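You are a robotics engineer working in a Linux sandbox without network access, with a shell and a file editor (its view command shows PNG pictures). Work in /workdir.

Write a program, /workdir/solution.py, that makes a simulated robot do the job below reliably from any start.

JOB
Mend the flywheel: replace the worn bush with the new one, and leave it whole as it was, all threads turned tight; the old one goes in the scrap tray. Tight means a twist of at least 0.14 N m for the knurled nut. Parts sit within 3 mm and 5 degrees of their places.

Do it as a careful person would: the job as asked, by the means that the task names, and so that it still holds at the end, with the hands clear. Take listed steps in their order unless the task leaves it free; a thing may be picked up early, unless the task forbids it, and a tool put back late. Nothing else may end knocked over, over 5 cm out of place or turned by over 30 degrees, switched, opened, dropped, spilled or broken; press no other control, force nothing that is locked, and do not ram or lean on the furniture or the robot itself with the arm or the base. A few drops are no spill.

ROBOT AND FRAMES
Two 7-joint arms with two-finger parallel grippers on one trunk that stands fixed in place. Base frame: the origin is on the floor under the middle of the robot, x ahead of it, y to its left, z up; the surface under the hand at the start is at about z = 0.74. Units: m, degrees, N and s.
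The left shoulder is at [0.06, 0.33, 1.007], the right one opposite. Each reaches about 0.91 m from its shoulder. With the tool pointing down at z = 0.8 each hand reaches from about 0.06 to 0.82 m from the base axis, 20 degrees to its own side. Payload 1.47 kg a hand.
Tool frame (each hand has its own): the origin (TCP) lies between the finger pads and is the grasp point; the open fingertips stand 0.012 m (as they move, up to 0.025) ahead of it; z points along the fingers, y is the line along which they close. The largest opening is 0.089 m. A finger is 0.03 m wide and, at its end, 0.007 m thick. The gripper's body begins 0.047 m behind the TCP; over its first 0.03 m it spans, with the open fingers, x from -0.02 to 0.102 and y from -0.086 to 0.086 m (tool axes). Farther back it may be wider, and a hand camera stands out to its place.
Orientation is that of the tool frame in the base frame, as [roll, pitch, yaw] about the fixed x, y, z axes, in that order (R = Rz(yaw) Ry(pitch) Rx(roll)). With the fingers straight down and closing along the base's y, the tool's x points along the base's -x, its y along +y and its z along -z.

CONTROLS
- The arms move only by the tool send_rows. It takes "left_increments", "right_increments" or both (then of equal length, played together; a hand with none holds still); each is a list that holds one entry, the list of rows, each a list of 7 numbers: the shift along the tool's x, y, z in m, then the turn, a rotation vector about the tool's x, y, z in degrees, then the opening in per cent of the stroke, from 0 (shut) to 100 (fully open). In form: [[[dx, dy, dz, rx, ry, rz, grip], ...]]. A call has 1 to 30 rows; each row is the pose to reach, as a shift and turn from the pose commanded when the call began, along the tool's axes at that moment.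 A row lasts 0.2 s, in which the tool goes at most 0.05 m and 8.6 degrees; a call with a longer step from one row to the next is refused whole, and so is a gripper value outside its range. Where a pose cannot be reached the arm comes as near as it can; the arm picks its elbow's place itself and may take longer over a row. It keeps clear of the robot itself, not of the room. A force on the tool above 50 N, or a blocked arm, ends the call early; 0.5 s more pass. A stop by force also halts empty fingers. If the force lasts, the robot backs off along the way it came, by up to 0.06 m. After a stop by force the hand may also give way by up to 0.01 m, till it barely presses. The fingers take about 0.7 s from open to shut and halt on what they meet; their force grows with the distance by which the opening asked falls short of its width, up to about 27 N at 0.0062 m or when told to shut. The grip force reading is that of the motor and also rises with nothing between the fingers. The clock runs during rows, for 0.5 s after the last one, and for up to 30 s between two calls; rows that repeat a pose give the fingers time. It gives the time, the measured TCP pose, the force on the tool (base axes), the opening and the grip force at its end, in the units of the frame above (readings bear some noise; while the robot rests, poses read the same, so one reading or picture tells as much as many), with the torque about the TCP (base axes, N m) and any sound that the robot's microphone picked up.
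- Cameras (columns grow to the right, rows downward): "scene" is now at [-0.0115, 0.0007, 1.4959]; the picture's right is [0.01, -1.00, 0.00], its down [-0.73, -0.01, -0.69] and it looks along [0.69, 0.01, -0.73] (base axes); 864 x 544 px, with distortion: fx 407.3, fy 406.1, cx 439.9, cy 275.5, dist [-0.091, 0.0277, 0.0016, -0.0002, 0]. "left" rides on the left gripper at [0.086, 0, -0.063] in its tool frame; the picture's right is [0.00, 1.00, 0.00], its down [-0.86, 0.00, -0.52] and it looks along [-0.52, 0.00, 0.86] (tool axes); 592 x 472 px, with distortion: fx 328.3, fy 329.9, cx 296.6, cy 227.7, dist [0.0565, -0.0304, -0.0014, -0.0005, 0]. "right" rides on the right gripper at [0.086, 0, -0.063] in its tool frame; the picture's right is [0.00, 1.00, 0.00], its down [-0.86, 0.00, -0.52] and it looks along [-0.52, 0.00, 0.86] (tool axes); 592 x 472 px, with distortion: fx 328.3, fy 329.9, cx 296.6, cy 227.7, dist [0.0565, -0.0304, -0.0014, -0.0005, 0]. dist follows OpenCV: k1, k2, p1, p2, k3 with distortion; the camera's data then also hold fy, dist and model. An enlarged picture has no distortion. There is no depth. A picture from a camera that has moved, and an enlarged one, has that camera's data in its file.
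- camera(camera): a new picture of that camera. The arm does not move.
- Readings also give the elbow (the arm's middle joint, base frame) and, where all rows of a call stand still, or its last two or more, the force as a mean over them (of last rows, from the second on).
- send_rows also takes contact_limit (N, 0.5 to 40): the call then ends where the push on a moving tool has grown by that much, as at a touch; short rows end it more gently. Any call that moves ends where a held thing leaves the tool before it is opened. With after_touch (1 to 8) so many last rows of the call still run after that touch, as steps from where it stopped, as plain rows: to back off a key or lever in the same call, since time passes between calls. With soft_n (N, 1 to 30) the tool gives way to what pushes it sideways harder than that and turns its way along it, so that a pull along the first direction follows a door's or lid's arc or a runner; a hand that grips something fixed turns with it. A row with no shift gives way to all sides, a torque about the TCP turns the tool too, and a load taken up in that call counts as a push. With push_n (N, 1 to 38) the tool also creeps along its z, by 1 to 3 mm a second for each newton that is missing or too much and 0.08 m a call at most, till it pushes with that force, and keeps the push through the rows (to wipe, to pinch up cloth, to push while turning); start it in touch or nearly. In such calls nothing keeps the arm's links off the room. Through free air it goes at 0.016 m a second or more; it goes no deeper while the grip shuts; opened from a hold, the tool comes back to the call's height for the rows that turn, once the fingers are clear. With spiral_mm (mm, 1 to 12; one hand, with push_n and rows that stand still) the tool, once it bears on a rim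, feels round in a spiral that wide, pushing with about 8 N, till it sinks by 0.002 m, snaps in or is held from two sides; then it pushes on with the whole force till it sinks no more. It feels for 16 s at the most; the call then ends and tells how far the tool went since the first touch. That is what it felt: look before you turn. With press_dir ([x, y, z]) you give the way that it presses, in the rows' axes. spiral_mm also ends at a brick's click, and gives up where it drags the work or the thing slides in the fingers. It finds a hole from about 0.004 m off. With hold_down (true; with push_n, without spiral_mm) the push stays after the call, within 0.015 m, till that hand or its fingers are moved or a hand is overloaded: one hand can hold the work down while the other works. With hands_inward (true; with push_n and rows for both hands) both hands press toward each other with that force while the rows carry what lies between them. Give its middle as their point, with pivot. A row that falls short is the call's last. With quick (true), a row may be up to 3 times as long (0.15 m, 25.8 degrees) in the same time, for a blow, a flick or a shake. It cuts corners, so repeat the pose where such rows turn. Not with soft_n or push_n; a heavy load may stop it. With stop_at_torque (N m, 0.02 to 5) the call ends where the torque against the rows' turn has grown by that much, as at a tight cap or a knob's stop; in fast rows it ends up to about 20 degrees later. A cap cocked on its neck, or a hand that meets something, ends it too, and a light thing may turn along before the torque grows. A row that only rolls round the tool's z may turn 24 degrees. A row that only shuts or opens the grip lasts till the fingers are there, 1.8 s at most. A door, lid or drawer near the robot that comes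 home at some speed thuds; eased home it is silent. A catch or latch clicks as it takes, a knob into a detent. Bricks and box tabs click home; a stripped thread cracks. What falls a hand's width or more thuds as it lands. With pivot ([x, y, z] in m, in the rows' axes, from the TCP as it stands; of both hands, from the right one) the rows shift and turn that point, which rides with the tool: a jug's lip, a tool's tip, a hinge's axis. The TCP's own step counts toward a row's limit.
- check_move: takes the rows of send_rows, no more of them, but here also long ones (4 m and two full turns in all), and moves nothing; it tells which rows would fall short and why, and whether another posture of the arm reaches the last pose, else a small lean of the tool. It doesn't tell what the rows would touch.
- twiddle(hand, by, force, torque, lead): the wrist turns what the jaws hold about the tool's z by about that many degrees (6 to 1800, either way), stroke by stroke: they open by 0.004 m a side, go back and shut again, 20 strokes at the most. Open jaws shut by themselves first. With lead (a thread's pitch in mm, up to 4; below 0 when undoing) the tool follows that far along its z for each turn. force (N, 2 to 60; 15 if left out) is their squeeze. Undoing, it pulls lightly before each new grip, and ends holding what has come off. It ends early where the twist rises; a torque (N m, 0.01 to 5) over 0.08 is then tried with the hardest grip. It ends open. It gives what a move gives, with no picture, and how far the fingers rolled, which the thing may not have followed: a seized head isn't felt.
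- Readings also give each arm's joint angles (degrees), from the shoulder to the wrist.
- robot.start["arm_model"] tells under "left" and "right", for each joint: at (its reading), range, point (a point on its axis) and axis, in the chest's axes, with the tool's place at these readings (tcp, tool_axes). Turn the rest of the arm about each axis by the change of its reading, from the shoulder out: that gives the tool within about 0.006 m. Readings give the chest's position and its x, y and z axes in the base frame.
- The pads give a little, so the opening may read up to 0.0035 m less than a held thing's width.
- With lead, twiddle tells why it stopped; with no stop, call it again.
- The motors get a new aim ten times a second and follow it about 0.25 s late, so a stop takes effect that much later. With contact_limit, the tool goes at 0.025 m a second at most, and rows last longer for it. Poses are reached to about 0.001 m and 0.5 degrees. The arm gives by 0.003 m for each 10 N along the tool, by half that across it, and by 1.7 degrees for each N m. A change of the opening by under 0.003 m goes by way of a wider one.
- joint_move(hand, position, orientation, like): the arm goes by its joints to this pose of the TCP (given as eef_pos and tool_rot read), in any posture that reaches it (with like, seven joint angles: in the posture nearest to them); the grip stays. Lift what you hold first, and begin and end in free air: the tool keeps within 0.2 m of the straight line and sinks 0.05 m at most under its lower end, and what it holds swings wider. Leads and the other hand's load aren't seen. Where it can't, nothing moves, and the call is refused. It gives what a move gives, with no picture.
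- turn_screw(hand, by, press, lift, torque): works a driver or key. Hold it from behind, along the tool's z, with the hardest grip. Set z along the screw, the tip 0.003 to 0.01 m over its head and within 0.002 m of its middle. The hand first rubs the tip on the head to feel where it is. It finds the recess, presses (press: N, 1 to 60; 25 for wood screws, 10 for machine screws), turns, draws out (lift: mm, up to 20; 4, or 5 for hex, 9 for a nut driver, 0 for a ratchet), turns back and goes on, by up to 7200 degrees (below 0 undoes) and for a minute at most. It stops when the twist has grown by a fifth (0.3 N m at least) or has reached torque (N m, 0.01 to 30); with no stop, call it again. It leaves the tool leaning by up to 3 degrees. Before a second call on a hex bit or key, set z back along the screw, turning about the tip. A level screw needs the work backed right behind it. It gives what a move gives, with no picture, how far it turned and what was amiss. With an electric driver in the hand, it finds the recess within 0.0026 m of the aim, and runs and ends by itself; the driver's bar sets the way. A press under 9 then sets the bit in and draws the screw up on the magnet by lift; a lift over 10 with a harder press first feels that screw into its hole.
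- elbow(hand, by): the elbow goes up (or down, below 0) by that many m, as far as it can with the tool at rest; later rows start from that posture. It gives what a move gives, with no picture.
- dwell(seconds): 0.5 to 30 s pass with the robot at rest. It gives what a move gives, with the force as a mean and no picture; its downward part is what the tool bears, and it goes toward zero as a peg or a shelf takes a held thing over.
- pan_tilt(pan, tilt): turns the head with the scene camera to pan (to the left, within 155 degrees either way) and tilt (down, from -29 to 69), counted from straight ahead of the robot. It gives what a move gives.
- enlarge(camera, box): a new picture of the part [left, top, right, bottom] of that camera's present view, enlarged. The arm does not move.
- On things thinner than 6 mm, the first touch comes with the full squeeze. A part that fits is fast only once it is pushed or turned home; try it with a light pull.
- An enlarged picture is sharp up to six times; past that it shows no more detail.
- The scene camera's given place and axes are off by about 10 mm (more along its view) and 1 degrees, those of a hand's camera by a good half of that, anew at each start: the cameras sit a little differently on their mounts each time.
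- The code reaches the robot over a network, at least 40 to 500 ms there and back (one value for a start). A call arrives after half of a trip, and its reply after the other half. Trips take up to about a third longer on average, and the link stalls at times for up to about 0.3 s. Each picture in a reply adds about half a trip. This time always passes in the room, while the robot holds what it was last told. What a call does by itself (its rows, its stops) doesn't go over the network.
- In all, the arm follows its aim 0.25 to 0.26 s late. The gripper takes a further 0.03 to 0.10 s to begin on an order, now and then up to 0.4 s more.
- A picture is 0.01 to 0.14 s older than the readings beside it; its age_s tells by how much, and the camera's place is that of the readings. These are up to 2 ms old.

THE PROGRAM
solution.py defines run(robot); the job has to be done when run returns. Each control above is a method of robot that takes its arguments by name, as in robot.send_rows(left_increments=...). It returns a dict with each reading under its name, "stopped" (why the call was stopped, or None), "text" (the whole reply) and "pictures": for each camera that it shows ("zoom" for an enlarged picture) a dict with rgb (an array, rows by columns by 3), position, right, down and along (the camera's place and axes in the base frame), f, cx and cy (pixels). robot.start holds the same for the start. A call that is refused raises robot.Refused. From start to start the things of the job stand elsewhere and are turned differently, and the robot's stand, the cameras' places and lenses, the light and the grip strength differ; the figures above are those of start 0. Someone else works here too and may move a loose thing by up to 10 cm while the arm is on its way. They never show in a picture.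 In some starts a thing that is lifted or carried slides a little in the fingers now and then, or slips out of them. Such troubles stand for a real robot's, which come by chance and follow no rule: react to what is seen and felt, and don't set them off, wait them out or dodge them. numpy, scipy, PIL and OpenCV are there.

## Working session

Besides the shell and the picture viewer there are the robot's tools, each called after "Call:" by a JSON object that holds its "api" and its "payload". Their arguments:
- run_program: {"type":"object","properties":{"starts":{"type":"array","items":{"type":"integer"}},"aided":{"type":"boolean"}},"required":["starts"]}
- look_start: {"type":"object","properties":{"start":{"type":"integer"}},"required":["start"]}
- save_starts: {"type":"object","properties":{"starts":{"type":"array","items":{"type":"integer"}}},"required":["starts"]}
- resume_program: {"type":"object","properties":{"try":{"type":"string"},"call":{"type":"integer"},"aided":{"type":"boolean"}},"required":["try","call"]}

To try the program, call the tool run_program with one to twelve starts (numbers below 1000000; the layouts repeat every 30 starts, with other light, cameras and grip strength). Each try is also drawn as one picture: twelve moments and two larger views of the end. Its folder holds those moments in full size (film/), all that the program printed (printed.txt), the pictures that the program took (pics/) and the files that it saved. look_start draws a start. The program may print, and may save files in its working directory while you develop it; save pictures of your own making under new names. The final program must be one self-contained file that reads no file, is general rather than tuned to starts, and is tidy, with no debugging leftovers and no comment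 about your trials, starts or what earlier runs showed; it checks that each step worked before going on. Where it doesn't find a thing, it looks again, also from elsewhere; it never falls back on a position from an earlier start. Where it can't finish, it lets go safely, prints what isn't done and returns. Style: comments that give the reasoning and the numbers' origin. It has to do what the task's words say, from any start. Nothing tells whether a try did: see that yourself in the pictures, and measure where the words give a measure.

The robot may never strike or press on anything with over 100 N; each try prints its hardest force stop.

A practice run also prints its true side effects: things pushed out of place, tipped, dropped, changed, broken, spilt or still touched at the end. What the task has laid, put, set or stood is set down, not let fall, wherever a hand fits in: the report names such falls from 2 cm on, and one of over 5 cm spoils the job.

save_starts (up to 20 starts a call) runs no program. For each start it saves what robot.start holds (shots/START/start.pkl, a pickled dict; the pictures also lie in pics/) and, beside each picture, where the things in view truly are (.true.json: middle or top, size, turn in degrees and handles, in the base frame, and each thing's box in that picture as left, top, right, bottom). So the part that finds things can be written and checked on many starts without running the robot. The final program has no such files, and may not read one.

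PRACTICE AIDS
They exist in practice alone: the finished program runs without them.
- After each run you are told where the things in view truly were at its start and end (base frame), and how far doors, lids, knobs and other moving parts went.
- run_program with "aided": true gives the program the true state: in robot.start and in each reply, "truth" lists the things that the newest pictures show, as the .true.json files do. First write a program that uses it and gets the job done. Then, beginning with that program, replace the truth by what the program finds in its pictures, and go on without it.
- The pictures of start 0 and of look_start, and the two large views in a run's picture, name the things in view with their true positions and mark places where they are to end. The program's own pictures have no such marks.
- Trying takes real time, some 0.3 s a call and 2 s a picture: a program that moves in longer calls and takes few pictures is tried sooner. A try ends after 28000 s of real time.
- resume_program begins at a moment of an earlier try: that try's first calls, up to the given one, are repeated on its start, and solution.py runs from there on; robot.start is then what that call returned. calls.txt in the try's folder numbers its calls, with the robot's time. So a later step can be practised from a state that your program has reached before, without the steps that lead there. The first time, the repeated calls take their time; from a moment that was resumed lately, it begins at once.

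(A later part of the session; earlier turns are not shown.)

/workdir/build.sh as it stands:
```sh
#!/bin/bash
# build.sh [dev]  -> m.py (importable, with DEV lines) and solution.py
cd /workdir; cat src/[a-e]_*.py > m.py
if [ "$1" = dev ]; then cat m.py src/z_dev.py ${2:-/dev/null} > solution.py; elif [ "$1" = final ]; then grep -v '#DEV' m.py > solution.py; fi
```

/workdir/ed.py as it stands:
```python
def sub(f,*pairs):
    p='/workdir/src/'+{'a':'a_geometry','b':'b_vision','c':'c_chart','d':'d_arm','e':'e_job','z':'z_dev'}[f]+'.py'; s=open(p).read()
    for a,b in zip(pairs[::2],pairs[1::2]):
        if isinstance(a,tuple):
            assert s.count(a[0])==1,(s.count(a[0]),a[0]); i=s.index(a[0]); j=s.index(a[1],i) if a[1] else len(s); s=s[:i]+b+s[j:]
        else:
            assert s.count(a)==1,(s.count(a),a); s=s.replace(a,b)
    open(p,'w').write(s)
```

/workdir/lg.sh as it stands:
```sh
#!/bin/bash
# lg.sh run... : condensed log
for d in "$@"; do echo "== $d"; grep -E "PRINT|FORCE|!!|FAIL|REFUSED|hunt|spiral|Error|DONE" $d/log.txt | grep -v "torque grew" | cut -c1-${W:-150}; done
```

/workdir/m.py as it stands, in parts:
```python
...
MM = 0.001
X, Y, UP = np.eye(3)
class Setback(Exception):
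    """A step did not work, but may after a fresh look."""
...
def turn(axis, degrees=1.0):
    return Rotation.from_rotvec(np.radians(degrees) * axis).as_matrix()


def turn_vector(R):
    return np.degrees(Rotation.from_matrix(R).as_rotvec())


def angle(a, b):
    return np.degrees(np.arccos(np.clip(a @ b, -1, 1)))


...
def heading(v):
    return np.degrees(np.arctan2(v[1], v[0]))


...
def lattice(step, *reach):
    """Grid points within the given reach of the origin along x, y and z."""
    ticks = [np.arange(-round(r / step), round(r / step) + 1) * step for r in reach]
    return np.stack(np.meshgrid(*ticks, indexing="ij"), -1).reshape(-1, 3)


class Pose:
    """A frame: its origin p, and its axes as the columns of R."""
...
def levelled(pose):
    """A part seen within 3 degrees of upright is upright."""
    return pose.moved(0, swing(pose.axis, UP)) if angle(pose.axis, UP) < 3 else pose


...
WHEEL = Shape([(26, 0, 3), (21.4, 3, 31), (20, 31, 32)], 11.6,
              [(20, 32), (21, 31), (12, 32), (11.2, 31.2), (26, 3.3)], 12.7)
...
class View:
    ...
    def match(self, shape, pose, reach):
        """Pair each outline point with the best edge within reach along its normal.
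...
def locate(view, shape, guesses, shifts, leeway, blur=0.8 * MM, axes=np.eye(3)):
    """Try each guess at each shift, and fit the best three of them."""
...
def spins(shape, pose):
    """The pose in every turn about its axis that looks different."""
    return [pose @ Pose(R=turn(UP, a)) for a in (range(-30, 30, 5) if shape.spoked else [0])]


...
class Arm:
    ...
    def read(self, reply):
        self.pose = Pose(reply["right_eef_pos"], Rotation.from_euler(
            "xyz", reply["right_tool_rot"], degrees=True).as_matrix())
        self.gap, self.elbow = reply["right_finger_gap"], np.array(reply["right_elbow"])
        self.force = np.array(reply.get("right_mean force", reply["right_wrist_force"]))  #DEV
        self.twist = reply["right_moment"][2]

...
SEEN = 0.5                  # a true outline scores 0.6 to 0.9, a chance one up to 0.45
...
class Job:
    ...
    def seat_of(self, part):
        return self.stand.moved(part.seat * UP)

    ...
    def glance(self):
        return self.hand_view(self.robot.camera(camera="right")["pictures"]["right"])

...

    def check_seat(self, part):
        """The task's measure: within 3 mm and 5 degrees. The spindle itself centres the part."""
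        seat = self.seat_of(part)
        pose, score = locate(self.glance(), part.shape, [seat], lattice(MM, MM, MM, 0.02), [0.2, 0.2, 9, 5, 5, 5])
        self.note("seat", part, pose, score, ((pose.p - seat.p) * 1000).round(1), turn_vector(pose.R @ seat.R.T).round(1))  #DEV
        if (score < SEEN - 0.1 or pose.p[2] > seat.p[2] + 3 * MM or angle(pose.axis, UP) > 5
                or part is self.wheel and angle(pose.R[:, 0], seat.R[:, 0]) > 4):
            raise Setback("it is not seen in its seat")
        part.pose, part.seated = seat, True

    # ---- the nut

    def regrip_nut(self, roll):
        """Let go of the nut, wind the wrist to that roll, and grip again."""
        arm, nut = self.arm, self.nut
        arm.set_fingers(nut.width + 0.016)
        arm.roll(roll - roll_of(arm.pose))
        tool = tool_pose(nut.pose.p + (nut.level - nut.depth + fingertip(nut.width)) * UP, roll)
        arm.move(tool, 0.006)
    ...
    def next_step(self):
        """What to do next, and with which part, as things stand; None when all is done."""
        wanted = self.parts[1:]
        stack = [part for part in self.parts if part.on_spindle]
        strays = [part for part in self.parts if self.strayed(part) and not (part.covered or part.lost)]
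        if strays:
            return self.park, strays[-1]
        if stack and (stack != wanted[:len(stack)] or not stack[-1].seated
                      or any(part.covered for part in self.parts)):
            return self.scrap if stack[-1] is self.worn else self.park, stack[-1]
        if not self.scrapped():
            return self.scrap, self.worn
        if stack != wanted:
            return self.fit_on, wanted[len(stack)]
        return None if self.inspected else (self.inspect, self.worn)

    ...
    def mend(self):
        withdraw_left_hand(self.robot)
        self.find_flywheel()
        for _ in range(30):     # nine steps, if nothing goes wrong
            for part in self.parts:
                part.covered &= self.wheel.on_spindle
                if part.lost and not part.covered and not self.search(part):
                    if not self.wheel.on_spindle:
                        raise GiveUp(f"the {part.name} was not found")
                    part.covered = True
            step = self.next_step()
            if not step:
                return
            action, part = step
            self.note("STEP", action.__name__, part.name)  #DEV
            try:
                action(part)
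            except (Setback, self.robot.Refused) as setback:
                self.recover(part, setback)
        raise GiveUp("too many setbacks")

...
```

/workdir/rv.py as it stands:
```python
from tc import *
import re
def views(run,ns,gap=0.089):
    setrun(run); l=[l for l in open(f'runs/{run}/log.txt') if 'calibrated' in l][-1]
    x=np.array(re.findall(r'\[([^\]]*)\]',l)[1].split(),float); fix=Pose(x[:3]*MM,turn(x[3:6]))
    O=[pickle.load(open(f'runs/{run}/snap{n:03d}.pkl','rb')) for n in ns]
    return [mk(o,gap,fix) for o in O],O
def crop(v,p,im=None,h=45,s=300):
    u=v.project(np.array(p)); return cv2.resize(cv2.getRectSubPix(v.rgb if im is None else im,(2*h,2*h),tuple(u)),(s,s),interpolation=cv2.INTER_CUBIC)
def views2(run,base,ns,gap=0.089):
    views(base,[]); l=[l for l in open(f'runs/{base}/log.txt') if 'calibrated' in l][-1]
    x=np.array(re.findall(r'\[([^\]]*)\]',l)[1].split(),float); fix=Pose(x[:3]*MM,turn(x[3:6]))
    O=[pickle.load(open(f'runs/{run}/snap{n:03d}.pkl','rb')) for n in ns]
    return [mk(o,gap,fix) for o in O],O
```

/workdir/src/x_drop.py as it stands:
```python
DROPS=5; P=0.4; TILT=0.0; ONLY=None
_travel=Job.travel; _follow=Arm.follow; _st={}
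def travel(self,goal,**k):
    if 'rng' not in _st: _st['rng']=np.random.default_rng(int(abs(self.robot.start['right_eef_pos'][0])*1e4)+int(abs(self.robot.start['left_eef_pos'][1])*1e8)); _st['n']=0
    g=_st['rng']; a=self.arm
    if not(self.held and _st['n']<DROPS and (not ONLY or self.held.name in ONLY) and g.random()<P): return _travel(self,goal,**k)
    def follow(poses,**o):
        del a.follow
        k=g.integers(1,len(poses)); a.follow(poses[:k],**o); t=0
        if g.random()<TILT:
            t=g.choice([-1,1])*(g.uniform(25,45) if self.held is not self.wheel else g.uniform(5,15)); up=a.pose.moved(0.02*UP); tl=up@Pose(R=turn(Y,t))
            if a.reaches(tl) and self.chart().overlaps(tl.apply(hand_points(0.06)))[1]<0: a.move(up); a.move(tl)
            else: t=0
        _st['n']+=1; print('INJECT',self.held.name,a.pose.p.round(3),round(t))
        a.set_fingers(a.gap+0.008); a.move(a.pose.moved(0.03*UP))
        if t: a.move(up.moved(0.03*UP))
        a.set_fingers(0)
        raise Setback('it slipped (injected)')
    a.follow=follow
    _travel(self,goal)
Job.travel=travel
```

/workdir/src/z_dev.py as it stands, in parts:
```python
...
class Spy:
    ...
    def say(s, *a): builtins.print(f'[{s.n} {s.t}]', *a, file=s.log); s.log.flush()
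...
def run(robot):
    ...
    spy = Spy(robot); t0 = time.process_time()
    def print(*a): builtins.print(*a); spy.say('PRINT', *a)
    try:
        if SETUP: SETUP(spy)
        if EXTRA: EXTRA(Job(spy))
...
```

```bash
cd /workdir && W=200 ./lg.sh runs/043_* | grep "FORCE\|short\|REFUSED\|passed" | cut -c1-190 | head -20; cat tc.py | head -20; cat > ty.py <<'EOF'
from rv import *
import os
out=[]
for d in sorted(glob.glob('runs/04[23]_*')):
    run=d[5:]; s=''
    for l in open(d+'/log.txt'):
        g=re.match(r'\[(\d+) \S+ seat (wheel|clutch|knurled)',l)
        if not g: continue
        V,O=views(run,[int(g[1])],0.056); T={t['name']:t for t in O[0]['truth']}; t=T['spoked wheel']
        cal=[l for l in open(d+'/log.txt') if 'calibrated' in l][-1]; sp=np.array(re.findall(r'\[([^\]]*)\]',cal)[2].split(),float)
        seat=Pose(sp+0.048*UP,turn(UP,30)); p,q=locate(V[0],WHEEL,spins(WHEEL,seat),np.zeros((1,3)),[0.5]*5+[9])
        s+=' %s %.1f/%d q%.2f'%(g[2][0],heading(p.R[:,0])-30,(t['yaw']+120)%60-30,q)
    print(run[9:],s)
print(T.get('scrap'))
EOF
OMP_NUM_THREADS=1 python ty.py
```

```text
[120 296.6] FORCE [-10.9, -5.1, 12.2] ['pick_up', 'grip', 'set_fingers', 'rest', 'send']
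[121 297.6] FORCE [-9.8, -5.1, 12.6] ['pick_up', 'grip', 'set_fingers', 'rest', 'send']
from m import *; from ds import *
import json,sys
np.set_printoptions(precision=2,suppress=True,linewidth=200)
CAM=np.array([0.086,0,-0.063]); MOUNT=[None]
def mk(o,gap,fix=Pose()):
    p=pic(o); Rc=np.column_stack([p['right'],p['down'],p['along']]); R=Rc@MOUNT[0].T
    return View(p,fix,Pose(p['position']-R@CAM,R),gap)
def setrun(run):
    j=json.load(open(f'runs/{run}/pics/000_right.json')); Rc=np.column_stack([j['right'],j['down'],j['along']]); MOUNT[0]=np.diag([-1.,1,-1])@Rc
class Stat:
    def __init__(s): s.d=[]
    def add(s,v,shape,pose):
        P,_=v.match(shape,pose,1.0*MM); d=unit((v.camera.p-pose.p)*[1,1,0]); c=unit((P-pose.p)*[1,1,0])@d
        s.d.append(np.c_[v.label,v.off/MM,v.trust,c])
    def show(s,name):
        D=np.vstack(s.d); print(name)
        for l in np.unique(D[:,0]):
            out=[]
            for lo,hi in((.5,1.1),(-.5,.5),(-1.1,-.5)):
                k=(D[:,0]==l)&(D[:,3]>lo)&(D[:,3]<=hi); g=k&(D[:,2]>.25)
1000  w -0.9/0 q0.64 c -0.9/0 q0.51 k -0.9/0 q0.46
1004  w 0.6/0 q0.65 c 0.7/0 q0.55 k 0.8/0 q0.45
1008  w -1.0/0 q0.66 c -1.0/0 q0.54 k -0.9/0 q0.46
1011  w 0.3/0 q0.64 c 0.3/0 q0.54 k 0.3/0 q0.44
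1017  w 0.7/0 q0.68 c 0.7/0 q0.58 k 0.7/0 q0.48
1019  w 0.1/0 q0.68 c 0.1/0 q0.57 k 0.1/0 q0.46
1022  w 0.8/1 q0.67 c 0.8/1 q0.53 k 0.8/1 q0.44
1028  w 0.1/0 q0.63 c 0.1/0 q0.51 k 0.1/0 q0.45
1043  w 0.1/0 q0.65 c 0.0/0 q0.49 k 0.0/0 q0.44
1082  w 0.1/0 q0.65 c 0.0/0 q0.50 k 0.1/0 q0.41
1083  w 1.0/0 q0.68 c 1.0/0 q0.57 k 1.1/0 q0.47
1093  w 0.8/0 q0.68 c 0.7/0 q0.59 k 0.8/0 q0.45
323  w -1.2/-1 q0.67 c -1.2/-1 q0.59 k -1.3/-1 q0.49
324  w 0.4/0 q0.64 c 0.1/0 q0.56 k 0.3/0 q0.46
325  w 0.5/0 q0.68 c 0.4/0 q0.51 k 1.0/0 q0.50
326  w -0.2/0 q0.69 c -0.1/0 q0.56 k -0.1/0 q0.44
327  w 0.3/0 q0.68 c 0.4/0 q0.55 k 0.4/0 q0.46
328  w 0.8/0 q0.67 c 0.8/0 q0.51 k 0.8/0 q0.46
329  w 0.2/0 q0.69 c 0.1/0 q0.55 k 0.2/0 q0.46
330  w 1.0/0 q0.65 c -0.4/0 q0.48 k 1.1/0 q0.46
335  w -0.0/0 q0.69 c -0.0/0 q0.56 k 0.1/0 q0.47
337  w 0.3/0 q0.66 c 0.3/0 q0.54 k -3.7/-4 q0.45
339  w 0.5/0 q0.72 c 0.6/0 q0.53 k 0.7/0 q0.47
343  w -2.4/0 q0.71 c -2.4/0 q0.57 k -2.4/0 q0.46
{'name': 'scrap', 'top': [0.649, 0.032, 0.744], 'size': [0.104, 0.079], 'yaw': 154.0}
```

```bash
cd /workdir && cat > /tmp/e1.py <<'EOF'
from ed import sub
sub('e',('    def check_seat(self','    # ---- the nut'),'''    def check_seat(self, part):
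        """The task's measure: within 3 mm and 5 degrees. The spindle itself centres the part."""
        view, seat = self.glance(), self.seat_of(part)
        pose, score = locate(view, part.shape, [seat], lattice(MM, MM, MM, 0.02), [0.2, 0.2, 9, 5, 5, 5])
        self.note("seat", part, pose, score, ((pose.p - seat.p) * 1000).round(1), turn_vector(pose.R @ seat.R.T).round(1))  #DEV
        if score < SEEN - 0.1 or pose.p[2] > seat.p[2] + 3 * MM or angle(pose.axis, UP) > 5:
            raise Setback("it is not seen in its seat")
        part.pose, part.seated = seat, True
        if self.wheel.seated:
            # Till the nut clamps it, the wheel turns at a touch.
            seat = self.seat_of(self.wheel)
            pose, _ = locate(view, WHEEL, spins(WHEEL, seat), np.zeros((1, 3)), [0.5] * 5 + [9])
            self.note("spokes", angle(pose.R[:, 0], seat.R[:, 0]))  #DEV
            if angle(pose.R[:, 0], seat.R[:, 0]) > 4:
                self.wheel.pose, self.wheel.seated = Pose(seat.p, levelled(pose).R), False

''','''stack != wanted[:len(stack)] or not stack[-1].seated
''','''stack != wanted[:len(stack)] or not all(part.seated for part in stack)
''',
'for _ in range(30):     # nine steps','for _ in range(40):     # nine steps')
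EOF
PYTHONPATH=. python /tmp/e1.py && sed -i '1s/.*/DROPS=6; P=0.5; TILT=0.0; ONLY=None/' src/x_drop.py && python - <<'EOF'
p='/workdir/src/x_drop.py'; s=open(p).read()
s=s.replace("print('INJECT'","self.robot.say('PRINT INJECT'")
open(p,'w').write(s)
p='/workdir/src/z_dev.py'; s=open(p).read()
s=s.replace("def print(*a): builtins.print(*a); spy.say('PRINT', *a)","""def print(*a):
        if 'slipped' not in a[0]: builtins.print(*a)
        spy.say('PRINT', *a)""")
open(p,'w').write(s)
EOF
./build.sh dev src/x_drop.py; W=170 ./lg.sh runs/043_start335 | head -30
```

```text
== runs/043_start335
[88 194.9] PRINT INJECT knurled nut [ 0.633 -0.226  0.849] 0
[89 196.2]   !! send_rows ['heard: thud'] [-16, 32, 31, 98, -20, 55, -138]
[93 201.5] PRINT knurled nut: it slipped (injected)
[104 221.7] hunt knurled nut [ 0.6556 -0.1662  0.772 ] tilt 84.6 q 0.44 ERR [ -1.4 -44.2  24. ] true tilt 180
[111 256.4] hunt knurled nut [ 0.6572 -0.1213  0.7447] tilt 9.2 q 0.63 ERR [ 0.2  0.7 -3.3] true tilt 180
[120 296.6] FORCE [-10.9, -5.1, 12.2] ['pick_up', 'grip', 'set_fingers', 'rest', 'send']
[121 297.6] FORCE [-9.8, -5.1, 12.6] ['pick_up', 'grip', 'set_fingers', 'rest', 'send']
[121 297.6] PRINT knurled nut: the fingers closed to 29 mm, not 40
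[132 319.4] hunt knurled nut [ 0.6568 -0.1189  0.7471] tilt 176.9 q 0.60
[132 319.4] PRINT knurled nut: the hand can't get there
[145 365.2] PRINT INJECT clutch ring [ 0.69  -0.176  0.884] 0
[150 371.9] PRINT clutch ring: it slipped (injected)
[161 392.3] hunt clutch ring [ 0.6754 -0.2121  0.7495] tilt 19.8 q 0.51
[173 435.5] PRINT INJECT clutch ring [ 0.659 -0.231  0.849] 0
[178 441.9] PRINT clutch ring: it slipped (injected)
[190 470.4] hunt clutch ring [ 0.655  -0.2589  0.7434] tilt 0.9 q 0.89
[197 492.2] hunt clutch ring [ 0.6549 -0.2589  0.743 ] tilt 0.2 q 0.87
[224 561.9] hunt knurled nut [ 0.6568 -0.1186  0.7471] tilt 177.4 q 0.75
[224 561.9] PRINT knurled nut: the hand can't get there
[242 608.1] hunt knurled nut [ 0.6409 -0.1107  0.7481] tilt 177.2 q 0.79 ERR [-0.1 -0.7  0.1] true tilt 180
[242 608.1] PRINT knurled nut: the hand can't get there
[260 654.4] hunt knurled nut [ 0.6248 -0.1042  0.7474] tilt 177.6 q 0.78
[275 686.2] PRINT INJECT knurled nut [ 0.609 -0.108  0.815] 0
[280 692.6] PRINT knurled nut: it slipped (injected)
[292 719.8] hunt knurled nut [ 0.6169 -0.1023  0.7472] tilt 178.3 q 0.76 ERR [-0.1 -0.3 -0.8] true tilt 180
[336 811.5] PRINT INJECT new bush [ 0.689 -0.154  0.894] 0
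[341 817.7] PRINT new bush: it slipped (injected)
[353 844.0] hunt new bush [ 0.5968 -0.1597  0.754 ] tilt 103.1 q 0.76 ERR [-0.2 -0.7 -0. ] true tilt 103
[360 871.0] hunt new bush [ 0.5967 -0.1594  0.7542] tilt 102.3 q 0.72 ERR [-0.3 -0.4  0.2] true tilt 103
```

Call:
{"api": "run_program", "payload": {"starts": [361,362,363,364,366,368,371,372,375,376,381,382], "aided": true}}

```text
start 361: the program ran to its end; ended at 915 s after 491 calls; force stops 0; side effects: none; picture: runs/044_start361/film.png
truly, at the start (base frame, m): new bush middle [0.673, 0.011, 0.757], turned 110.0 degrees; spoked wheel middle [0.617, -0.103, 0.804], turned -90.0 degrees; clutch ring middle [0.617, -0.103, 0.824], turned -90.0 degrees; knurled nut middle [0.617, -0.103, 0.836], turned -90.0 degrees; scrap top [0.518, -0.009, 0.744], turned 71.0 degrees; scrap tray middle [0.518, -0.009, 0.751], turned 71.0 degrees; form slice middle [0.519, 0.277, 0.75], turned -94.0 degrees; finial middle [0.627, 0.192, 0.751], turned -90.0 degrees
truly, at the end (base frame, m): new bush middle [0.617, -0.103, 0.802], turned 112.0 degrees; spoked wheel middle [0.618, -0.103, 0.804], turned -90.0 degrees; clutch ring middle [0.617, -0.103, 0.824], turned -97.0 degrees; knurled nut middle [0.617, -0.103, 0.836], turned -106.0 degrees; worn bush middle [0.534, -0.01, 0.761], turned -30.0 degrees; scrap top [0.52, -0.002, 0.744], turned 73.0 degrees; form slice middle [0.514, 0.397, 0.75], turned -85.0 degrees
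The flywheel is mended.

start 362: the program ran to its end; ended at 961 s after 388 calls; force stops 0; side effects: none; picture: runs/044_start362/film.png
truly, at the start (base frame, m): new bush middle [0.484, -0.061, 0.757], turned -157.0 degrees; spoked wheel middle [0.617, -0.053, 0.804], turned -90.0 degrees; clutch ring middle [0.617, -0.053, 0.824], turned -90.0 degrees; knurled nut middle [0.617, -0.053, 0.836], turned -90.0 degrees; scrap top [0.55, 0.126, 0.744], turned 102.0 degrees; scrap tray middle [0.55, 0.126, 0.751], turned 102.0 degrees; form slice middle [0.519, 0.327, 0.75], turned -94.0 degrees; finial middle [0.627, 0.242, 0.751], turned -90.0 degrees; form slice middle [0.624, 0.327, 0.75], turned -87.0 degrees; form slice middle [0.514, 0.447, 0.75], turned -85.0 degrees; form slice middle [0.736, 0.327, 0.75], turned -95.0 degrees; form slice middle [0.627, 0.447, 0.75], turned -93.0 degrees
truly, at the end (base frame, m): new bush middle [0.484, -0.061, 0.757], turned -157.0 degrees; spoked wheel middle [0.381, 0.04, 0.756], turned 30.0 degrees; clutch ring middle [0.501, -0.161, 0.744], turned -30.0 degrees; knurled nut middle [0.42, 0.044, 0.761], turned 52.0 degrees; worn bush middle [0.617, -0.053, 0.802], turned -89.0 degrees; scrap top [0.55, 0.126, 0.744], turned 102.0 degrees; form slice middle [0.514, 0.447, 0.75], turned -85.0 degrees; form slice middle [0.519, 0.327, 0.75], turned -94.0 degrees
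clutch ring: the fingers met something
clutch ring: the fingers met something
wheel: the fingers met something
wheel: the fingers met something
wheel: the fingers closed to 49 mm, not 42
wheel: the fingers met something
wheel: the fingers met something
wheel: the fingers closed to 48 mm, not 42
Stopped: the knurled nut was not found.
Not done: the new bush is not in its seat; the wheel is not in its seat; the clutch ring is not in its seat; the knurled nut is not in its seat; the worn bush is not in the scrap tray.

start 363: the program ran to its end; ended at 1706 s after 790 calls; force stops 0; side effects: none; picture: runs/044_start363/film.png
truly, at the start (base frame, m): new bush middle [0.526, -0.098, 0.757], turned -146.0 degrees; spoked wheel middle [0.617, -0.103, 0.804], turned -90.0 degrees; clutch ring middle [0.617, -0.103, 0.824], turned -90.0 degrees; knurled nut middle [0.617, -0.103, 0.836], turned -90.0 degrees; scrap top [0.502, 0.094, 0.744], turned -155.0 degrees; scrap tray middle [0.502, 0.094, 0.751], turned -155.0 degrees; form slice middle [0.519, 0.277, 0.75], turned -94.0 degrees; finial middle [0.627, 0.192, 0.751], turned -90.0 degrees; form slice middle [0.624, 0.277, 0.75], turned -87.0 degrees; form slice middle [0.514, 0.397, 0.75], turned -85.0 degrees
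truly, at the end (base frame, m): new bush middle [0.53, -0.276, 0.757], turned 90.0 degrees; spoked wheel middle [0.544, -0.315, 0.756], turned 21.0 degrees; clutch ring middle [0.629, -0.26, 0.744], turned -105.0 degrees; knurled nut middle [0.392, -0.263, 0.76], turned 33.0 degrees; worn bush middle [0.502, 0.092, 0.761], turned -122.0 degrees; scrap top [0.502, 0.094, 0.744], turned -155.0 degrees; form slice middle [0.514, 0.397, 0.75], turned -85.0 degrees
knurled nut: it is not where it was expected
new bush: the fingers met something
new bush: the fingers met something
new bush: the fingers met something
new bush: it is not where it was expected
new bush: the fingers met something
new bush: the fingers met something
new bush: it is not where it was expected
new bush: it is not where it was expected
new bush: the fingers met something
new bush: the fingers met something
new bush: it is not where it was expected
new bush: the fingers met something
new bush: the fingers met something
new bush: the fingers met something
new bush: the fingers met something
new bush: the fingers met something
new bush: the fingers met something
new bush: the fingers met something
new bush: the fingers met something
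new bush: the fingers met something
new bush: the hand can't get there
new bush: the fingers met something
new bush: the fingers met something
new bush: the fingers met something
new bush: the fingers met something
new bush: the fingers met something
new bush: the fingers met something
new bush: the fingers met something
new bush: it is not where it was expected
new bush: it is not where it was expected
new bush: the fingers met something
Stopped: too many setbacks.
Not done: the new bush is not in its seat; the wheel is not in its seat; the clutch ring is not in its seat; the knurled nut is not in its seat.

start 364: the program ran to its end; ended at 979 s after 494 calls; force stops 0; side effects: none; picture: runs/044_start364/film.png
truly, at the start (base frame, m): new bush middle [0.547, -0.236, 0.757], turned -179.0 degrees; spoked wheel middle [0.667, -0.203, 0.804], turned -90.0 degrees; clutch ring middle [0.667, -0.203, 0.824], turned -90.0 degrees; knurled nut middle [0.667, -0.203, 0.836], turned -90.0 degrees; scrap top [0.614, -0.016, 0.744], turned -159.0 degrees; scrap tray middle [0.614, -0.016, 0.751], turned -159.0 degrees; form slice middle [0.569, 0.177, 0.75], turned -94.0 degrees; finial middle [0.677, 0.092, 0.751], turned -90.0 degrees; form slice middle [0.674, 0.177, 0.75], turned -87.0 degrees; form slice middle [0.564, 0.297, 0.75], turned -85.0 degrees; form slice middle [0.677, 0.297, 0.75], turned -93.0 degrees; form slice middle [0.786, 0.177, 0.75], turned -95.0 degrees
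truly, at the end (base frame, m): new bush middle [0.667, -0.202, 0.802], turned -158.0 degrees; spoked wheel middle [0.667, -0.202, 0.804], turned -90.0 degrees; clutch ring middle [0.667, -0.202, 0.824], turned -129.0 degrees; knurled nut middle [0.667, -0.203, 0.836], turned 37.0 degrees; worn bush middle [0.609, -0.001, 0.761], turned 17.0 degrees; scrap top [0.613, -0.014, 0.744], turned -159.0 degrees
clutch ring: the fingers closed to 0 mm, not 36
The flywheel is mended.

start 366: the program ran to its end; ended at 959 s after 502 calls; force stops 0; side effects: none; picture: runs/044_start366/film.png
truly, at the start (base frame, m): new bush middle [0.526, 0.099, 0.757], turned -10.0 degrees; spoked wheel middle [0.667, -0.053, 0.804], turned -90.0 degrees; clutch ring middle [0.667, -0.053, 0.824], turned -90.0 degrees; knurled nut middle [0.667, -0.053, 0.836], turned -90.0 degrees; scrap top [0.696, 0.081, 0.744], turned 5.0 degrees
truly, at the end (base frame, m): new bush middle [0.667, -0.053, 0.802], turned -13.0 degrees; spoked wheel middle [0.667, -0.052, 0.804], turned -90.0 degrees; clutch ring middle [0.667, -0.053, 0.824], turned -90.0 degrees; knurled nut middle [0.667, -0.053, 0.836], turned 121.0 degrees; worn bush middle [0.699, 0.08, 0.761], turned -135.0 degrees; scrap top [0.696, 0.081, 0.744], turned 5.0 degrees; form slice middle [0.564, 0.447, 0.75], turned -85.0 degrees
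The flywheel is mended.

start 368: the program ran to its end; ended at 1158 s after 602 calls; force stops 0; side effects: none; picture: runs/044_start368/film.png
truly, at the start (base frame, m): new bush middle [0.506, -0.18, 0.757], turned 37.0 degrees; spoked wheel middle [0.617, -0.103, 0.804], turned -90.0 degrees; clutch ring middle [0.617, -0.103, 0.824], turned -90.0 degrees; knurled nut middle [0.617, -0.103, 0.836], turned -90.0 degrees; scrap top [0.584, 0.082, 0.744], turned 4.0 degrees; scrap tray middle [0.584, 0.082, 0.751], turned 4.0 degrees; form slice middle [0.519, 0.277, 0.75], turned -94.0 degrees; finial middle [0.627, 0.192, 0.751], turned -90.0 degrees; form slice middle [0.624, 0.277, 0.75], turned -87.0 degrees; form slice middle [0.514, 0.397, 0.75], turned -85.0 degrees; form slice middle [0.736, 0.277, 0.75], turned -95.0 degrees
truly, at the end (base frame, m): new bush middle [0.617, -0.103, 0.802], turned 33.0 degrees; spoked wheel middle [0.618, -0.102, 0.804], turned -91.0 degrees; clutch ring middle [0.617, -0.103, 0.824], turned -93.0 degrees; knurled nut middle [0.617, -0.103, 0.836], turned 38.0 degrees; worn bush middle [0.577, 0.087, 0.761], turned -140.0 degrees; scrap top [0.584, 0.082, 0.744], turned 4.0 degrees; form slice middle [0.514, 0.397, 0.75], turned -85.0 degrees
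new bush: it is not where it was expected
The flywheel is mended.

start 371: the program ran to its end; ended at 1031 s after 532 calls; force stops 0; side effects: none; picture: runs/044_start371/film.png
truly, at the start (base frame, m): new bush middle [0.496, -0.062, 0.757], turned -79.0 degrees; spoked wheel middle [0.617, -0.203, 0.804], turned -90.0 degrees; clutch ring middle [0.617, -0.203, 0.824], turned -90.0 degrees; knurled nut middle [0.617, -0.203, 0.836], turned -90.0 degrees; scrap top [0.7, -0.023, 0.744], turned -71.0 degrees; form slice middle [0.519, 0.177, 0.75], turned -94.0 degrees; form slice middle [0.514, 0.297, 0.75], turned -85.0 degrees; finial middle [0.627, 0.092, 0.751], turned -90.0 degrees; form slice middle [0.625, 0.177, 0.75], turned -87.0 degrees
truly, at the end (base frame, m): new bush middle [0.617, -0.203, 0.802], turned -163.0 degrees; spoked wheel middle [0.616, -0.203, 0.804], turned -90.0 degrees; clutch ring middle [0.617, -0.203, 0.824], turned -74.0 degrees; knurled nut middle [0.617, -0.203, 0.836], turned -59.0 degrees; worn bush middle [0.692, -0.039, 0.761], turned 153.0 degrees; scrap top [0.7, -0.023, 0.744], turned -71.0 degrees
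wheel: it is not where it was expected
The flywheel is mended.

start 372: the program ran to its end; ended at 1170 s after 582 calls; force stops 0; side effects: none; picture: runs/044_start372/film.png
truly, at the start (base frame, m): new bush middle [0.556, 0.104, 0.757], turned 178.0 degrees; spoked wheel middle [0.667, -0.053, 0.804], turned -90.0 degrees; clutch ring middle [0.667, -0.053, 0.824], turned -90.0 degrees; knurled nut middle [0.667, -0.053, 0.836], turned -90.0 degrees; scrap top [0.535, -0.025, 0.744], turned -44.0 degrees; scrap tray middle [0.535, -0.025, 0.751], turned -44.0 degrees; form slice middle [0.569, 0.327, 0.75], turned -94.0 degrees
truly, at the end (base frame, m): new bush middle [0.667, -0.053, 0.802], turned -162.0 degrees; spoked wheel middle [0.667, -0.053, 0.804], turned -90.0 degrees; clutch ring middle [0.667, -0.053, 0.824], turned -116.0 degrees; knurled nut middle [0.667, -0.053, 0.836], turned -95.0 degrees; worn bush middle [0.536, -0.027, 0.761], turned 174.0 degrees; scrap top [0.532, -0.029, 0.744], turned -47.0 degrees; form slice middle [0.564, 0.447, 0.75], turned -85.0 degrees
worn bush: it is no longer seen in the tray
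The flywheel is mended.

start 375: the program ran to its end; ended at 631 s after 328 calls; force stops 0; side effects: none; picture: runs/044_start375/film.png
truly, at the start (base frame, m): new bush middle [0.524, 0.038, 0.757], turned 100.0 degrees; spoked wheel middle [0.667, -0.103, 0.804], turned -90.0 degrees; clutch ring middle [0.667, -0.103, 0.824], turned -90.0 degrees; knurled nut middle [0.667, -0.103, 0.836], turned -90.0 degrees; scrap top [0.667, 0.061, 0.744], turned -118.0 degrees; form slice middle [0.569, 0.277, 0.75], turned -94.0 degrees; finial middle [0.677, 0.192, 0.751], turned -90.0 degrees; form slice middle [0.564, 0.397, 0.75], turned -85.0 degrees; form slice middle [0.675, 0.277, 0.75], turned -87.0 degrees; scrap tray middle [0.667, 0.061, 0.751], turned -118.0 degrees; form slice middle [0.677, 0.397, 0.75], turned -93.0 degrees
truly, at the end (base frame, m): new bush middle [0.667, -0.103, 0.802], turned 90.0 degrees; spoked wheel middle [0.666, -0.103, 0.804], turned -90.0 degrees; clutch ring middle [0.667, -0.103, 0.824], turned -91.0 degrees; knurled nut middle [0.667, -0.103, 0.836], turned -85.0 degrees; worn bush middle [0.665, 0.065, 0.761], turned -179.0 degrees; scrap top [0.667, 0.061, 0.744], turned -118.0 degrees
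The flywheel is mended.

start 376: the program ran to its end; ended at 1239 s after 584 calls; force stops 0; side effects: none; picture: runs/044_start376/film.png
truly, at the start (base frame, m): new bush middle [0.47, -0.216, 0.757], turned 134.0 degrees; spoked wheel middle [0.617, -0.203, 0.804], turned -90.0 degrees; clutch ring middle [0.617, -0.203, 0.824], turned -90.0 degrees; knurled nut middle [0.617, -0.203, 0.836], turned -90.0 degrees; scrap top [0.579, -0.076, 0.744], turned -76.0 degrees; form slice middle [0.519, 0.177, 0.75], turned -94.0 degrees; finial middle [0.627, 0.092, 0.751], turned -90.0 degrees; scrap tray middle [0.579, -0.076, 0.751], turned -76.0 degrees; form slice middle [0.514, 0.297, 0.75], turned -85.0 degrees; form slice middle [0.625, 0.177, 0.75], turned -87.0 degrees
truly, at the end (base frame, m): new bush middle [0.617, -0.203, 0.802], turned -24.0 degrees; spoked wheel middle [0.616, -0.203, 0.804], turned -90.0 degrees; clutch ring middle [0.617, -0.203, 0.824], turned -90.0 degrees; knurled nut middle [0.617, -0.203, 0.836], turned -113.0 degrees; worn bush middle [0.581, -0.035, 0.758], turned -136.0 degrees; scrap top [0.569, -0.074, 0.744], turned -85.0 degrees
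worn bush: the fingers closed to 27 mm, not 22
The flywheel is mended.

start 381: the program ran to its end; ended at 1138 s after 538 calls; force stops 0; side effects: none; picture: runs/044_start381/film.png
truly, at the start (base frame, m): new bush middle [0.589, 0.008, 0.757], turned -108.0 degrees; spoked wheel middle [0.717, -0.153, 0.804], turned -90.0 degrees; clutch ring middle [0.717, -0.153, 0.824], turned -90.0 degrees; knurled nut middle [0.717, -0.153, 0.836], turned -90.0 degrees; scrap top [0.706, 0.007, 0.744], turned -111.0 degrees; form slice middle [0.619, 0.227, 0.75], turned -94.0 degrees
truly, at the end (base frame, m): new bush middle [0.717, -0.153, 0.802], turned 70.0 degrees; spoked wheel middle [0.718, -0.153, 0.804], turned -91.0 degrees; clutch ring middle [0.717, -0.153, 0.824], turned 118.0 degrees; knurled nut middle [0.717, -0.153, 0.836], turned -143.0 degrees; worn bush middle [0.702, 0.006, 0.761], turned -76.0 degrees; scrap top [0.706, 0.007, 0.744], turned -111.0 degrees
clutch ring: it met something on the way
The flywheel is mended.

start 382: the program ran to its end; ended at 1581 s after 759 calls; force stops 0; side effects: none; picture: runs/044_start382/film.png
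truly, at the start (base frame, m): new bush middle [0.529, -0.143, 0.757], turned 84.0 degrees; spoked wheel middle [0.617, -0.153, 0.804], turned -90.0 degrees; clutch ring middle [0.617, -0.153, 0.824], turned -90.0 degrees; knurled nut middle [0.617, -0.153, 0.836], turned -90.0 degrees; scrap top [0.572, 0.012, 0.744], turned -81.0 degrees; form slice middle [0.519, 0.227, 0.75], turned -94.0 degrees; scrap tray middle [0.572, 0.012, 0.751], turned -81.0 degrees; finial middle [0.627, 0.142, 0.751], turned -90.0 degrees; form slice middle [0.624, 0.227, 0.75], turned -87.0 degrees; form slice middle [0.514, 0.347, 0.75], turned -85.0 degrees
truly, at the end (base frame, m): new bush middle [0.617, -0.153, 0.802], turned 33.0 degrees; spoked wheel middle [0.617, -0.153, 0.804], turned -90.0 degrees; clutch ring middle [0.617, -0.153, 0.824], turned -47.0 degrees; knurled nut middle [0.617, -0.153, 0.836], turned -138.0 degrees; worn bush middle [0.579, 0.02, 0.761], turned 145.0 degrees; scrap top [0.573, 0.022, 0.744], turned -84.0 degrees; form slice middle [0.514, 0.347, 0.75], turned -85.0 degrees
worn bush: the hand can't get there
worn bush: the hand can't get there
worn bush: the fingers met something
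worn bush: the fingers met something
worn bush: the fingers met something
worn bush: the fingers met something
worn bush: the fingers met something
worn bush: the hand can't get there
worn bush: the hand can't get there
worn bush: the tray is not where it was
The flywheel is mended.
```

```bash
cd /workdir && f(){ grep -E "PRINT|FORCE|hunt|STEP|confirm" runs/044_start$1/log.txt | grep -v "(injected)" | sed 's/PRINT //; s/true tilt/tt/; s/knurled //; s/clutch //; s/  */ /g; s/^\[\([0-9]*\) [0-9.]*\]/\1/' | cut -c1-110; }; f 362 | head -64; echo; f 363 | sed -n 20,75p
```

```text
21 STEP park nut
90 nut: it slipped out of the fingers
101 hunt nut [ 0.613 -0.0481 0.8419] tilt 44.6 q 0.59 ERR [-0. 0.9 -0.1] tt 44
101 STEP park nut
107 confirm nut [ 0.6136 -0.0486 0.8419] tilt 44.9 q 0.56 ERR [ 0.6 0.4 -0.1] tt 44
114 INJECT nut [ 0.572 -0.078 0.881] 0
130 hunt nut [ 0.5962 -0.0914 0.8014] tilt 14.4 q 0.44 ERR [-3.8 -3.4 -8.6] tt 101
142 hunt nut [ 0.5933 -0.0849 0.7975] tilt 9.8 q 0.36 ERR [ -6.7 3.1 -12.5] tt 101
151 hunt nut [0.544 0.0814 0.762 ] tilt 63.4 q 0.39 ERR [-56. 169.4 -48. ] tt 101
151 STEP park ring
158 ring: the fingers met something
167 hunt ring [ 0.6169 -0.0518 0.8235] tilt 0.5 q 0.82 ERR [-0.1 0.2 -0.5] tt 0
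167 STEP park ring
173 ring: the fingers met something
182 hunt ring [ 0.6169 -0.0518 0.8234] tilt 0.8 q 0.82 ERR [-0.1 0.2 -0.6] tt 0
182 STEP park ring
200 confirm ring [ 0.5001 -0.1597 0.7437] tilt 0.6 q 0.87 ERR [-0.9 1.3 -0.3] tt 0
200 STEP park wheel
205 wheel: the fingers met something
214 hunt wheel [ 0.6168 -0.0522 0.804 ] tilt 0.2 q 0.67 ERR [-0.2 0.8 -0. ] tt 0
214 STEP park wheel
219 wheel: the fingers met something
228 hunt wheel [ 0.6168 -0.052 0.804 ] tilt 0.2 q 0.67 ERR [-0.2 1. -0. ] tt 0
228 STEP park wheel
236 wheel: the fingers closed to 49 mm, not 42
247 hunt wheel [ 0.6177 -0.0517 0.8038] tilt 0.1 q 0.67 ERR [-0.3 0.3 -0.2] tt 0
247 STEP park wheel
258 INJECT wheel [ 0.617 -0.052 0.898] 0
274 hunt wheel [ 0.6164 -0.0522 0.8042] tilt 0.2 q 0.67 ERR [-0.6 0.8 0.2] tt 0
274 STEP park wheel
280 wheel: the fingers met something
289 hunt wheel [ 0.6165 -0.0522 0.8041] tilt 0.2 q 0.67 ERR [-0.5 0.8 0.1] tt 0
289 STEP park wheel
294 wheel: the fingers met something
303 hunt wheel [ 0.6164 -0.052 0.8038] tilt 0.2 q 0.67 ERR [-0.6 1. -0.2] tt 0
303 STEP park wheel
311 wheel: the fingers closed to 48 mm, not 42
322 hunt wheel [ 0.6176 -0.0516 0.8041] tilt 0.1 q 0.67 ERR [-0.4 0.4 0.1] tt 0
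322 STEP park wheel
340 confirm wheel [0.381 0.0412 0.7557] tilt 0.7 q 0.62 ERR [-0. 1.2 -0.3] tt 0
348 hunt nut [ 0.5136 -0.1572 0.7587] tilt 12.5 q 0.23 ERR [ 93.6 -201.2 -2.3] tt 99
360 hunt nut [ 0.8238 -0.0629 0.7579] tilt 151.0 q 0.27 ERR [ 403.8 -106.9 -3.1] tt 99
369 hunt nut [ 0.653 -0.0495 0.7707] tilt 86.4 q 0.26 ERR [233. -93.5 9.7] tt 99
378 hunt nut [0.4285 0.0425 0.7703] tilt 14.8 q 0.43 ERR [ 8.5 -1.5 9.3] tt 99
385 hunt nut [0.4212 0.0441 0.7602] tilt 30.9 q 0.50 ERR [ 1.2 0.1 -0.8] tt 99
385 Stopped: the nut was not found.
388 Not done: the new bush is not in its seat; the wheel is not in its seat; the ring is not in its seat; the 

236 hunt worn bush [0.5026 0.0931 0.7612] tilt 0.1 q 0.78 ERR [0.6 1.1 0.2] tt 0
236 STEP fit_on new bush
241 confirm new bush [ 0.5263 -0.0966 0.7574] tilt 0.6 q 0.59 ERR [0.3 1.4 0.4] tt 0
246 confirm new bush [ 0.5261 -0.097 0.7574] tilt 0.6 q 0.57 ERR [0.1 1. 0.4] tt 0
247 new bush: the fingers met something
256 hunt new bush [ 0.5268 -0.0969 0.7576] tilt 0.0 q 0.53 ERR [0.8 1.1 0.6] tt 0
256 STEP fit_on new bush
261 confirm new bush [ 0.5262 -0.0969 0.7576] tilt 0.5 q 0.51 ERR [0.2 1.1 0.6] tt 0
262 new bush: the fingers met something
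272 hunt new bush [ 0.527 -0.0968 0.7574] tilt 0.2 q 0.54 ERR [-0. 0.2 0.4] tt 0
272 STEP fit_on new bush
277 confirm new bush [ 0.5267 -0.0968 0.7574] tilt 0.5 q 0.58 ERR [-0.3 0.2 0.4] tt 0
278 new bush: the fingers met something
287 hunt new bush [ 0.527 -0.0968 0.7575] tilt 0.1 q 0.53 ERR [-0. 0.2 0.5] tt 0
287 STEP fit_on new bush
293 confirm new bush [ 0.507 -0.0918 0.7575] tilt 1.1 q 0.38 ERR [-20. 5.2 0.5] tt 0
293 new bush: it is not where it was expected
302 hunt new bush [ 0.5269 -0.0969 0.7577] tilt 0.2 q 0.54 ERR [-0.1 0.1 0.7] tt 0
302 STEP fit_on new bush
307 confirm new bush [ 0.5267 -0.097 0.7577] tilt 0.7 q 0.62 ERR [-0.3 0. 0.7] tt 0
314 INJECT new bush [ 0.559 -0.088 0.85 ] 0
331 hunt new bush [ 0.5527 -0.09 0.7578] tilt 0.5 q 0.59 ERR [0.7 1. 0.8] tt 0
331 STEP park new bush
337 confirm new bush [ 0.5522 -0.09 0.7578] tilt 0.4 q 0.61 ERR [0.2 1. 0.8] tt 0
338 new bush: the fingers met something
347 hunt new bush [ 0.5526 -0.0901 0.7582] tilt 0.3 q 0.63 ERR [0.6 0.9 1.2] tt 0
347 STEP park new bush
352 confirm new bush [ 0.5521 -0.0899 0.7582] tilt 0.7 q 0.59 ERR [0.1 1.1 1.2] tt 0
353 new bush: the fingers met something
362 hunt new bush [ 0.5527 -0.09 0.7578] tilt 0.1 q 0.62 ERR [0.7 1. 0.8] tt 0
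362 STEP park new bush
367 confirm new bush [ 0.5527 -0.0902 0.7578] tilt 0.5 q 0.38 ERR [0.7 0.8 0.8] tt 0
367 new bush: it is not where it was expected
377 hunt new bush [ 0.5527 -0.0901 0.7578] tilt 0.1 q 0.63 ERR [0.7 0.9 0.8] tt 0
377 STEP park new bush
382 confirm new bush [ 0.5532 -0.0901 0.7578] tilt 0.4 q 0.38 ERR [1.2 0.9 0.8] tt 0
382 new bush: it is not where it was expected
391 hunt new bush [ 0.5528 -0.0901 0.7577] tilt 0.3 q 0.63 ERR [0.8 0.9 0.7] tt 0
391 STEP park new bush
397 confirm new bush [ 0.5525 -0.09 0.7577] tilt 0.2 q 0.74 ERR [0.5 1. 0.7] tt 0
405 new bush: it slipped out of the fingers
416 hunt new bush [ 0.5415 -0.087 0.7583] tilt 0.2 q 0.67 ERR [0.5 1. 1.3] tt 0
416 STEP fit_on new bush
422 confirm new bush [ 0.5408 -0.0869 0.7583] tilt 0.7 q 0.65 ERR [-0.2 1.1 1.3] tt 0
423 new bush: the fingers met something
432 hunt new bush [ 0.5418 -0.0868 0.7582] tilt 1.3 q 0.73 ERR [0.8 1.2 1.2] tt 0
432 STEP fit_on new bush
437 confirm new bush [ 0.5423 -0.087 0.7582] tilt 1.5 q 0.51 ERR [1.3 1. 1.2] tt 0
438 new bush: the fingers met something
448 hunt new bush [ 0.5416 -0.087 0.7581] tilt 0.1 q 0.72 ERR [0.6 1. 1.1] tt 0
448 STEP fit_on new bush
453 confirm new bush [ 0.5419 -0.0867 0.7581] tilt 0.4 q 0.49 ERR [0.9 1.3 1.1] tt 0
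453 new bush: it is not where it was expected
462 hunt new bush [ 0.5415 -0.0869 0.7579] tilt 0.1 q 0.73 ERR [0.5 1.1 0.9] tt 0
462 STEP fit_on new bush
467 confirm new bush [ 0.5412 -0.0868 0.7579] tilt 0.2 q 0.73 ERR [0.2 1.2 0.9] tt 0
```

```bash
cd /workdir && cat > lf.sh <<'EOF'
#!/bin/bash
grep -E "PRINT|FORCE|hunt|STEP${2:+|$2}" runs/$1/log.txt | grep -v "(injected)" | sed 's/PRINT //; s/true tilt/tt/; s/knurled //; s/clutch //; s/  */ /g; s/^\[\([0-9]*\) [0-9.]*\]/\1/' | cut -c1-110
EOF
chmod +x lf.sh; ./lf.sh 044_start363 confirm | head -19; echo; ./lf.sh 044_start382 "option|tray" | grep -v STEP | sed -n '/INJECT worn/,/tray is not/p' | head -48; cat > /tmp/v.py <<'EOF'
from rv import *
rows=[]
for run,ns,p,h in(('044_start362',[126,128,130,381,383,385],None,60),('044_start363',[241,246,252,254,256,261],[.527,-.097,.757],110)):
    sn=sorted(int(f[-7:-4]) for f in glob.glob(f'runs/{run}/snap*.pkl')); ns=[min(sn,key=lambda s:abs(s-n)) for n in ns]
    V,O=views(run,ns); rows.append(np.hstack([crop(v,p or ([.6,-.088,.81] if n<200 else [.42,.044,.761]),h=h,s=250) for v,n in zip(V,ns)]))
cv2.imwrite('pics/a.png',np.vstack(rows)[...,::-1])
EOF
PYTHONPATH=. python /tmp/v.py
```

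```text
21 STEP park nut
89 INJECT nut [ 0.602 -0.113 0.888] 0
105 hunt nut [ 0.5664 -0.1348 0.8152] tilt 178.3 q 0.62 ERR [0.4 0.2 0.2] tt 180
112 hunt nut [ 0.5666 -0.1347 0.809 ] tilt 1.2 q 0.64 ERR [ 0.6 0.3 -6. ] tt 180
112 STEP park nut
117 confirm nut [ 0.5665 -0.1351 0.8089] tilt 0.9 q 0.49 ERR [ 0.5 -0.1 -6.1] tt 180
117 nut: it is not where it was expected
126 hunt nut [ 0.5663 -0.1348 0.8153] tilt 178.3 q 0.63 ERR [0.3 0.2 0.3] tt 180
126 STEP park nut
131 confirm nut [ 0.5668 -0.1341 0.8153] tilt 177.3 q 0.67 ERR [0.8 0.9 0.3] tt 180
145 confirm nut [ 0.4938 -0.1996 0.7584] tilt 88.8 q 0.87 ERR [ 0.8 -1.6 -1.6] tt 90
145 STEP park ring
157 INJECT ring [ 0.63 -0.261 0.809] 0
173 hunt ring [ 0.6295 -0.2598 0.7433] tilt 0.7 q 0.85 ERR [ 0.5 0.2 -0.7] tt 0
173 STEP park wheel
186 INJECT wheel [ 0.46 -0.089 0.846] 0
202 hunt wheel [ 0.4576 -0.0871 0.7677] tilt 16.2 q 0.62 ERR [-0.4 0.9 0.7] tt 16
202 STEP scrap worn bush
220 INJECT worn bush [0.503 0.093 0.822] 0

173 INJECT worn bush [ 0.604 -0.12 0.893] 0
189 hunt worn bush [ 0.5282 -0.1188 0.7539] tilt 102.5 q 0.67 ERR [ 0.2 -0.8 -0.1] tt 103
196 hunt worn bush [ 0.528 -0.1178 0.7537] tilt 102.6 q 0.70 ERR [-0. 0.2 -0.3] tt 103
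200 worn bush: the hand can't get there
200 option 0.6 roll 30 lean 0 spare 0.22
217 hunt worn bush [ 0.5284 -0.1108 0.7533] tilt 102.1 q 0.71 ERR [ 0.4 0.2 -0.7] tt 102
221 worn bush: the hand can't get there
221 option 0.3 roll 30 lean 0 spare 0.217
238 hunt worn bush [ 0.5271 -0.1016 0.7532] tilt 102.1 q 0.72 ERR [ 0.1 0.4 -0.8] tt 102
242 option 36.6 roll 211 lean 16 spare 0.112
252 option 9.5 roll 139 lean 61 spare 0.248
254 INJECT worn bush [ 0.55 -0.065 0.824] 0
270 hunt worn bush [ 0.5268 -0.0571 0.7535] tilt 102.5 q 0.71 ERR [ 0.8 -0.1 -0.5] tt 103
274 option 41.9 roll 208 lean 7 spare 0.181
280 worn bush: the fingers met something
290 hunt worn bush [ 0.5269 -0.057 0.7537] tilt 102.7 q 0.70 ERR [ 0.9 -0. -0.3] tt 103
294 option 31.5 roll 206 lean 13 spare 0.116
300 worn bush: the fingers met something
310 hunt worn bush [ 0.527 -0.0571 0.7534] tilt 102.4 q 0.71 ERR [ 1. -0.1 -0.6] tt 103
314 option 42.2 roll 28 lean 5 spare 0.177
320 worn bush: the fingers met something
329 hunt worn bush [ 0.5267 -0.057 0.7534] tilt 102.6 q 0.72 ERR [ 0.7 -0. -0.6] tt 103
333 option 48.0 roll 26 lean 13 spare 0.116
339 worn bush: the fingers met something
348 hunt worn bush [ 0.5269 -0.057 0.7535] tilt 102.7 q 0.72 ERR [ 0.9 0. -0.5] tt 103
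352 option 48.5 roll 208 lean 27 spare 0.271
359 worn bush: the fingers met something
369 hunt worn bush [ 0.5268 -0.0571 0.7535] tilt 102.6 q 0.71 ERR [ 0.8 -0.1 -0.5] tt 103
373 worn bush: the hand can't get there
373 option 0.1 roll 30 lean 0 spare 0.194
390 hunt worn bush [ 0.5245 -0.0661 0.7533] tilt 102.0 q 0.72 ERR [ 0.5 -0.1 -0.7] tt 102
394 worn bush: the hand can't get there
394 option 0.1 roll 30 lean 0 spare 0.199
411 hunt worn bush [ 0.5226 -0.0699 0.7532] tilt 102.0 q 0.74 ERR [ 0.6 0.1 -0.8] tt 102
415 option 32.6 roll 221 lean 13 spare 0.149
425 option 9.5 roll 139 lean 61 spare 0.247
428 tray [0.5539 0.0157 0.74 ] [0.5739 0.0257 0.74 ] 0.3552398085594177 [0.573, 0.022, 0.751]
429 option 9.5 roll 139 lean 61 spare 0.225
432 tray [0.5739 0.0257 0.74 ] None 0.2101835459470749 [0.573, 0.022, 0.751]
432 worn bush: the tray is not where it wasTraceback (most recent call last):
  File "/tmp/v.py", line 1, in <module>
    from rv import *
  File "/workdir/rv.py", line 1, in <module>
    from tc import *
  File "/workdir/tc.py", line 1, in <module>
    from m import *; from ds import *
    ^^^^^^^^^^^^^^^
  File "/workdir/m.py", line 14, in <module>
    import cv2
ModuleNotFoundError: No module named 'cv2'
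```

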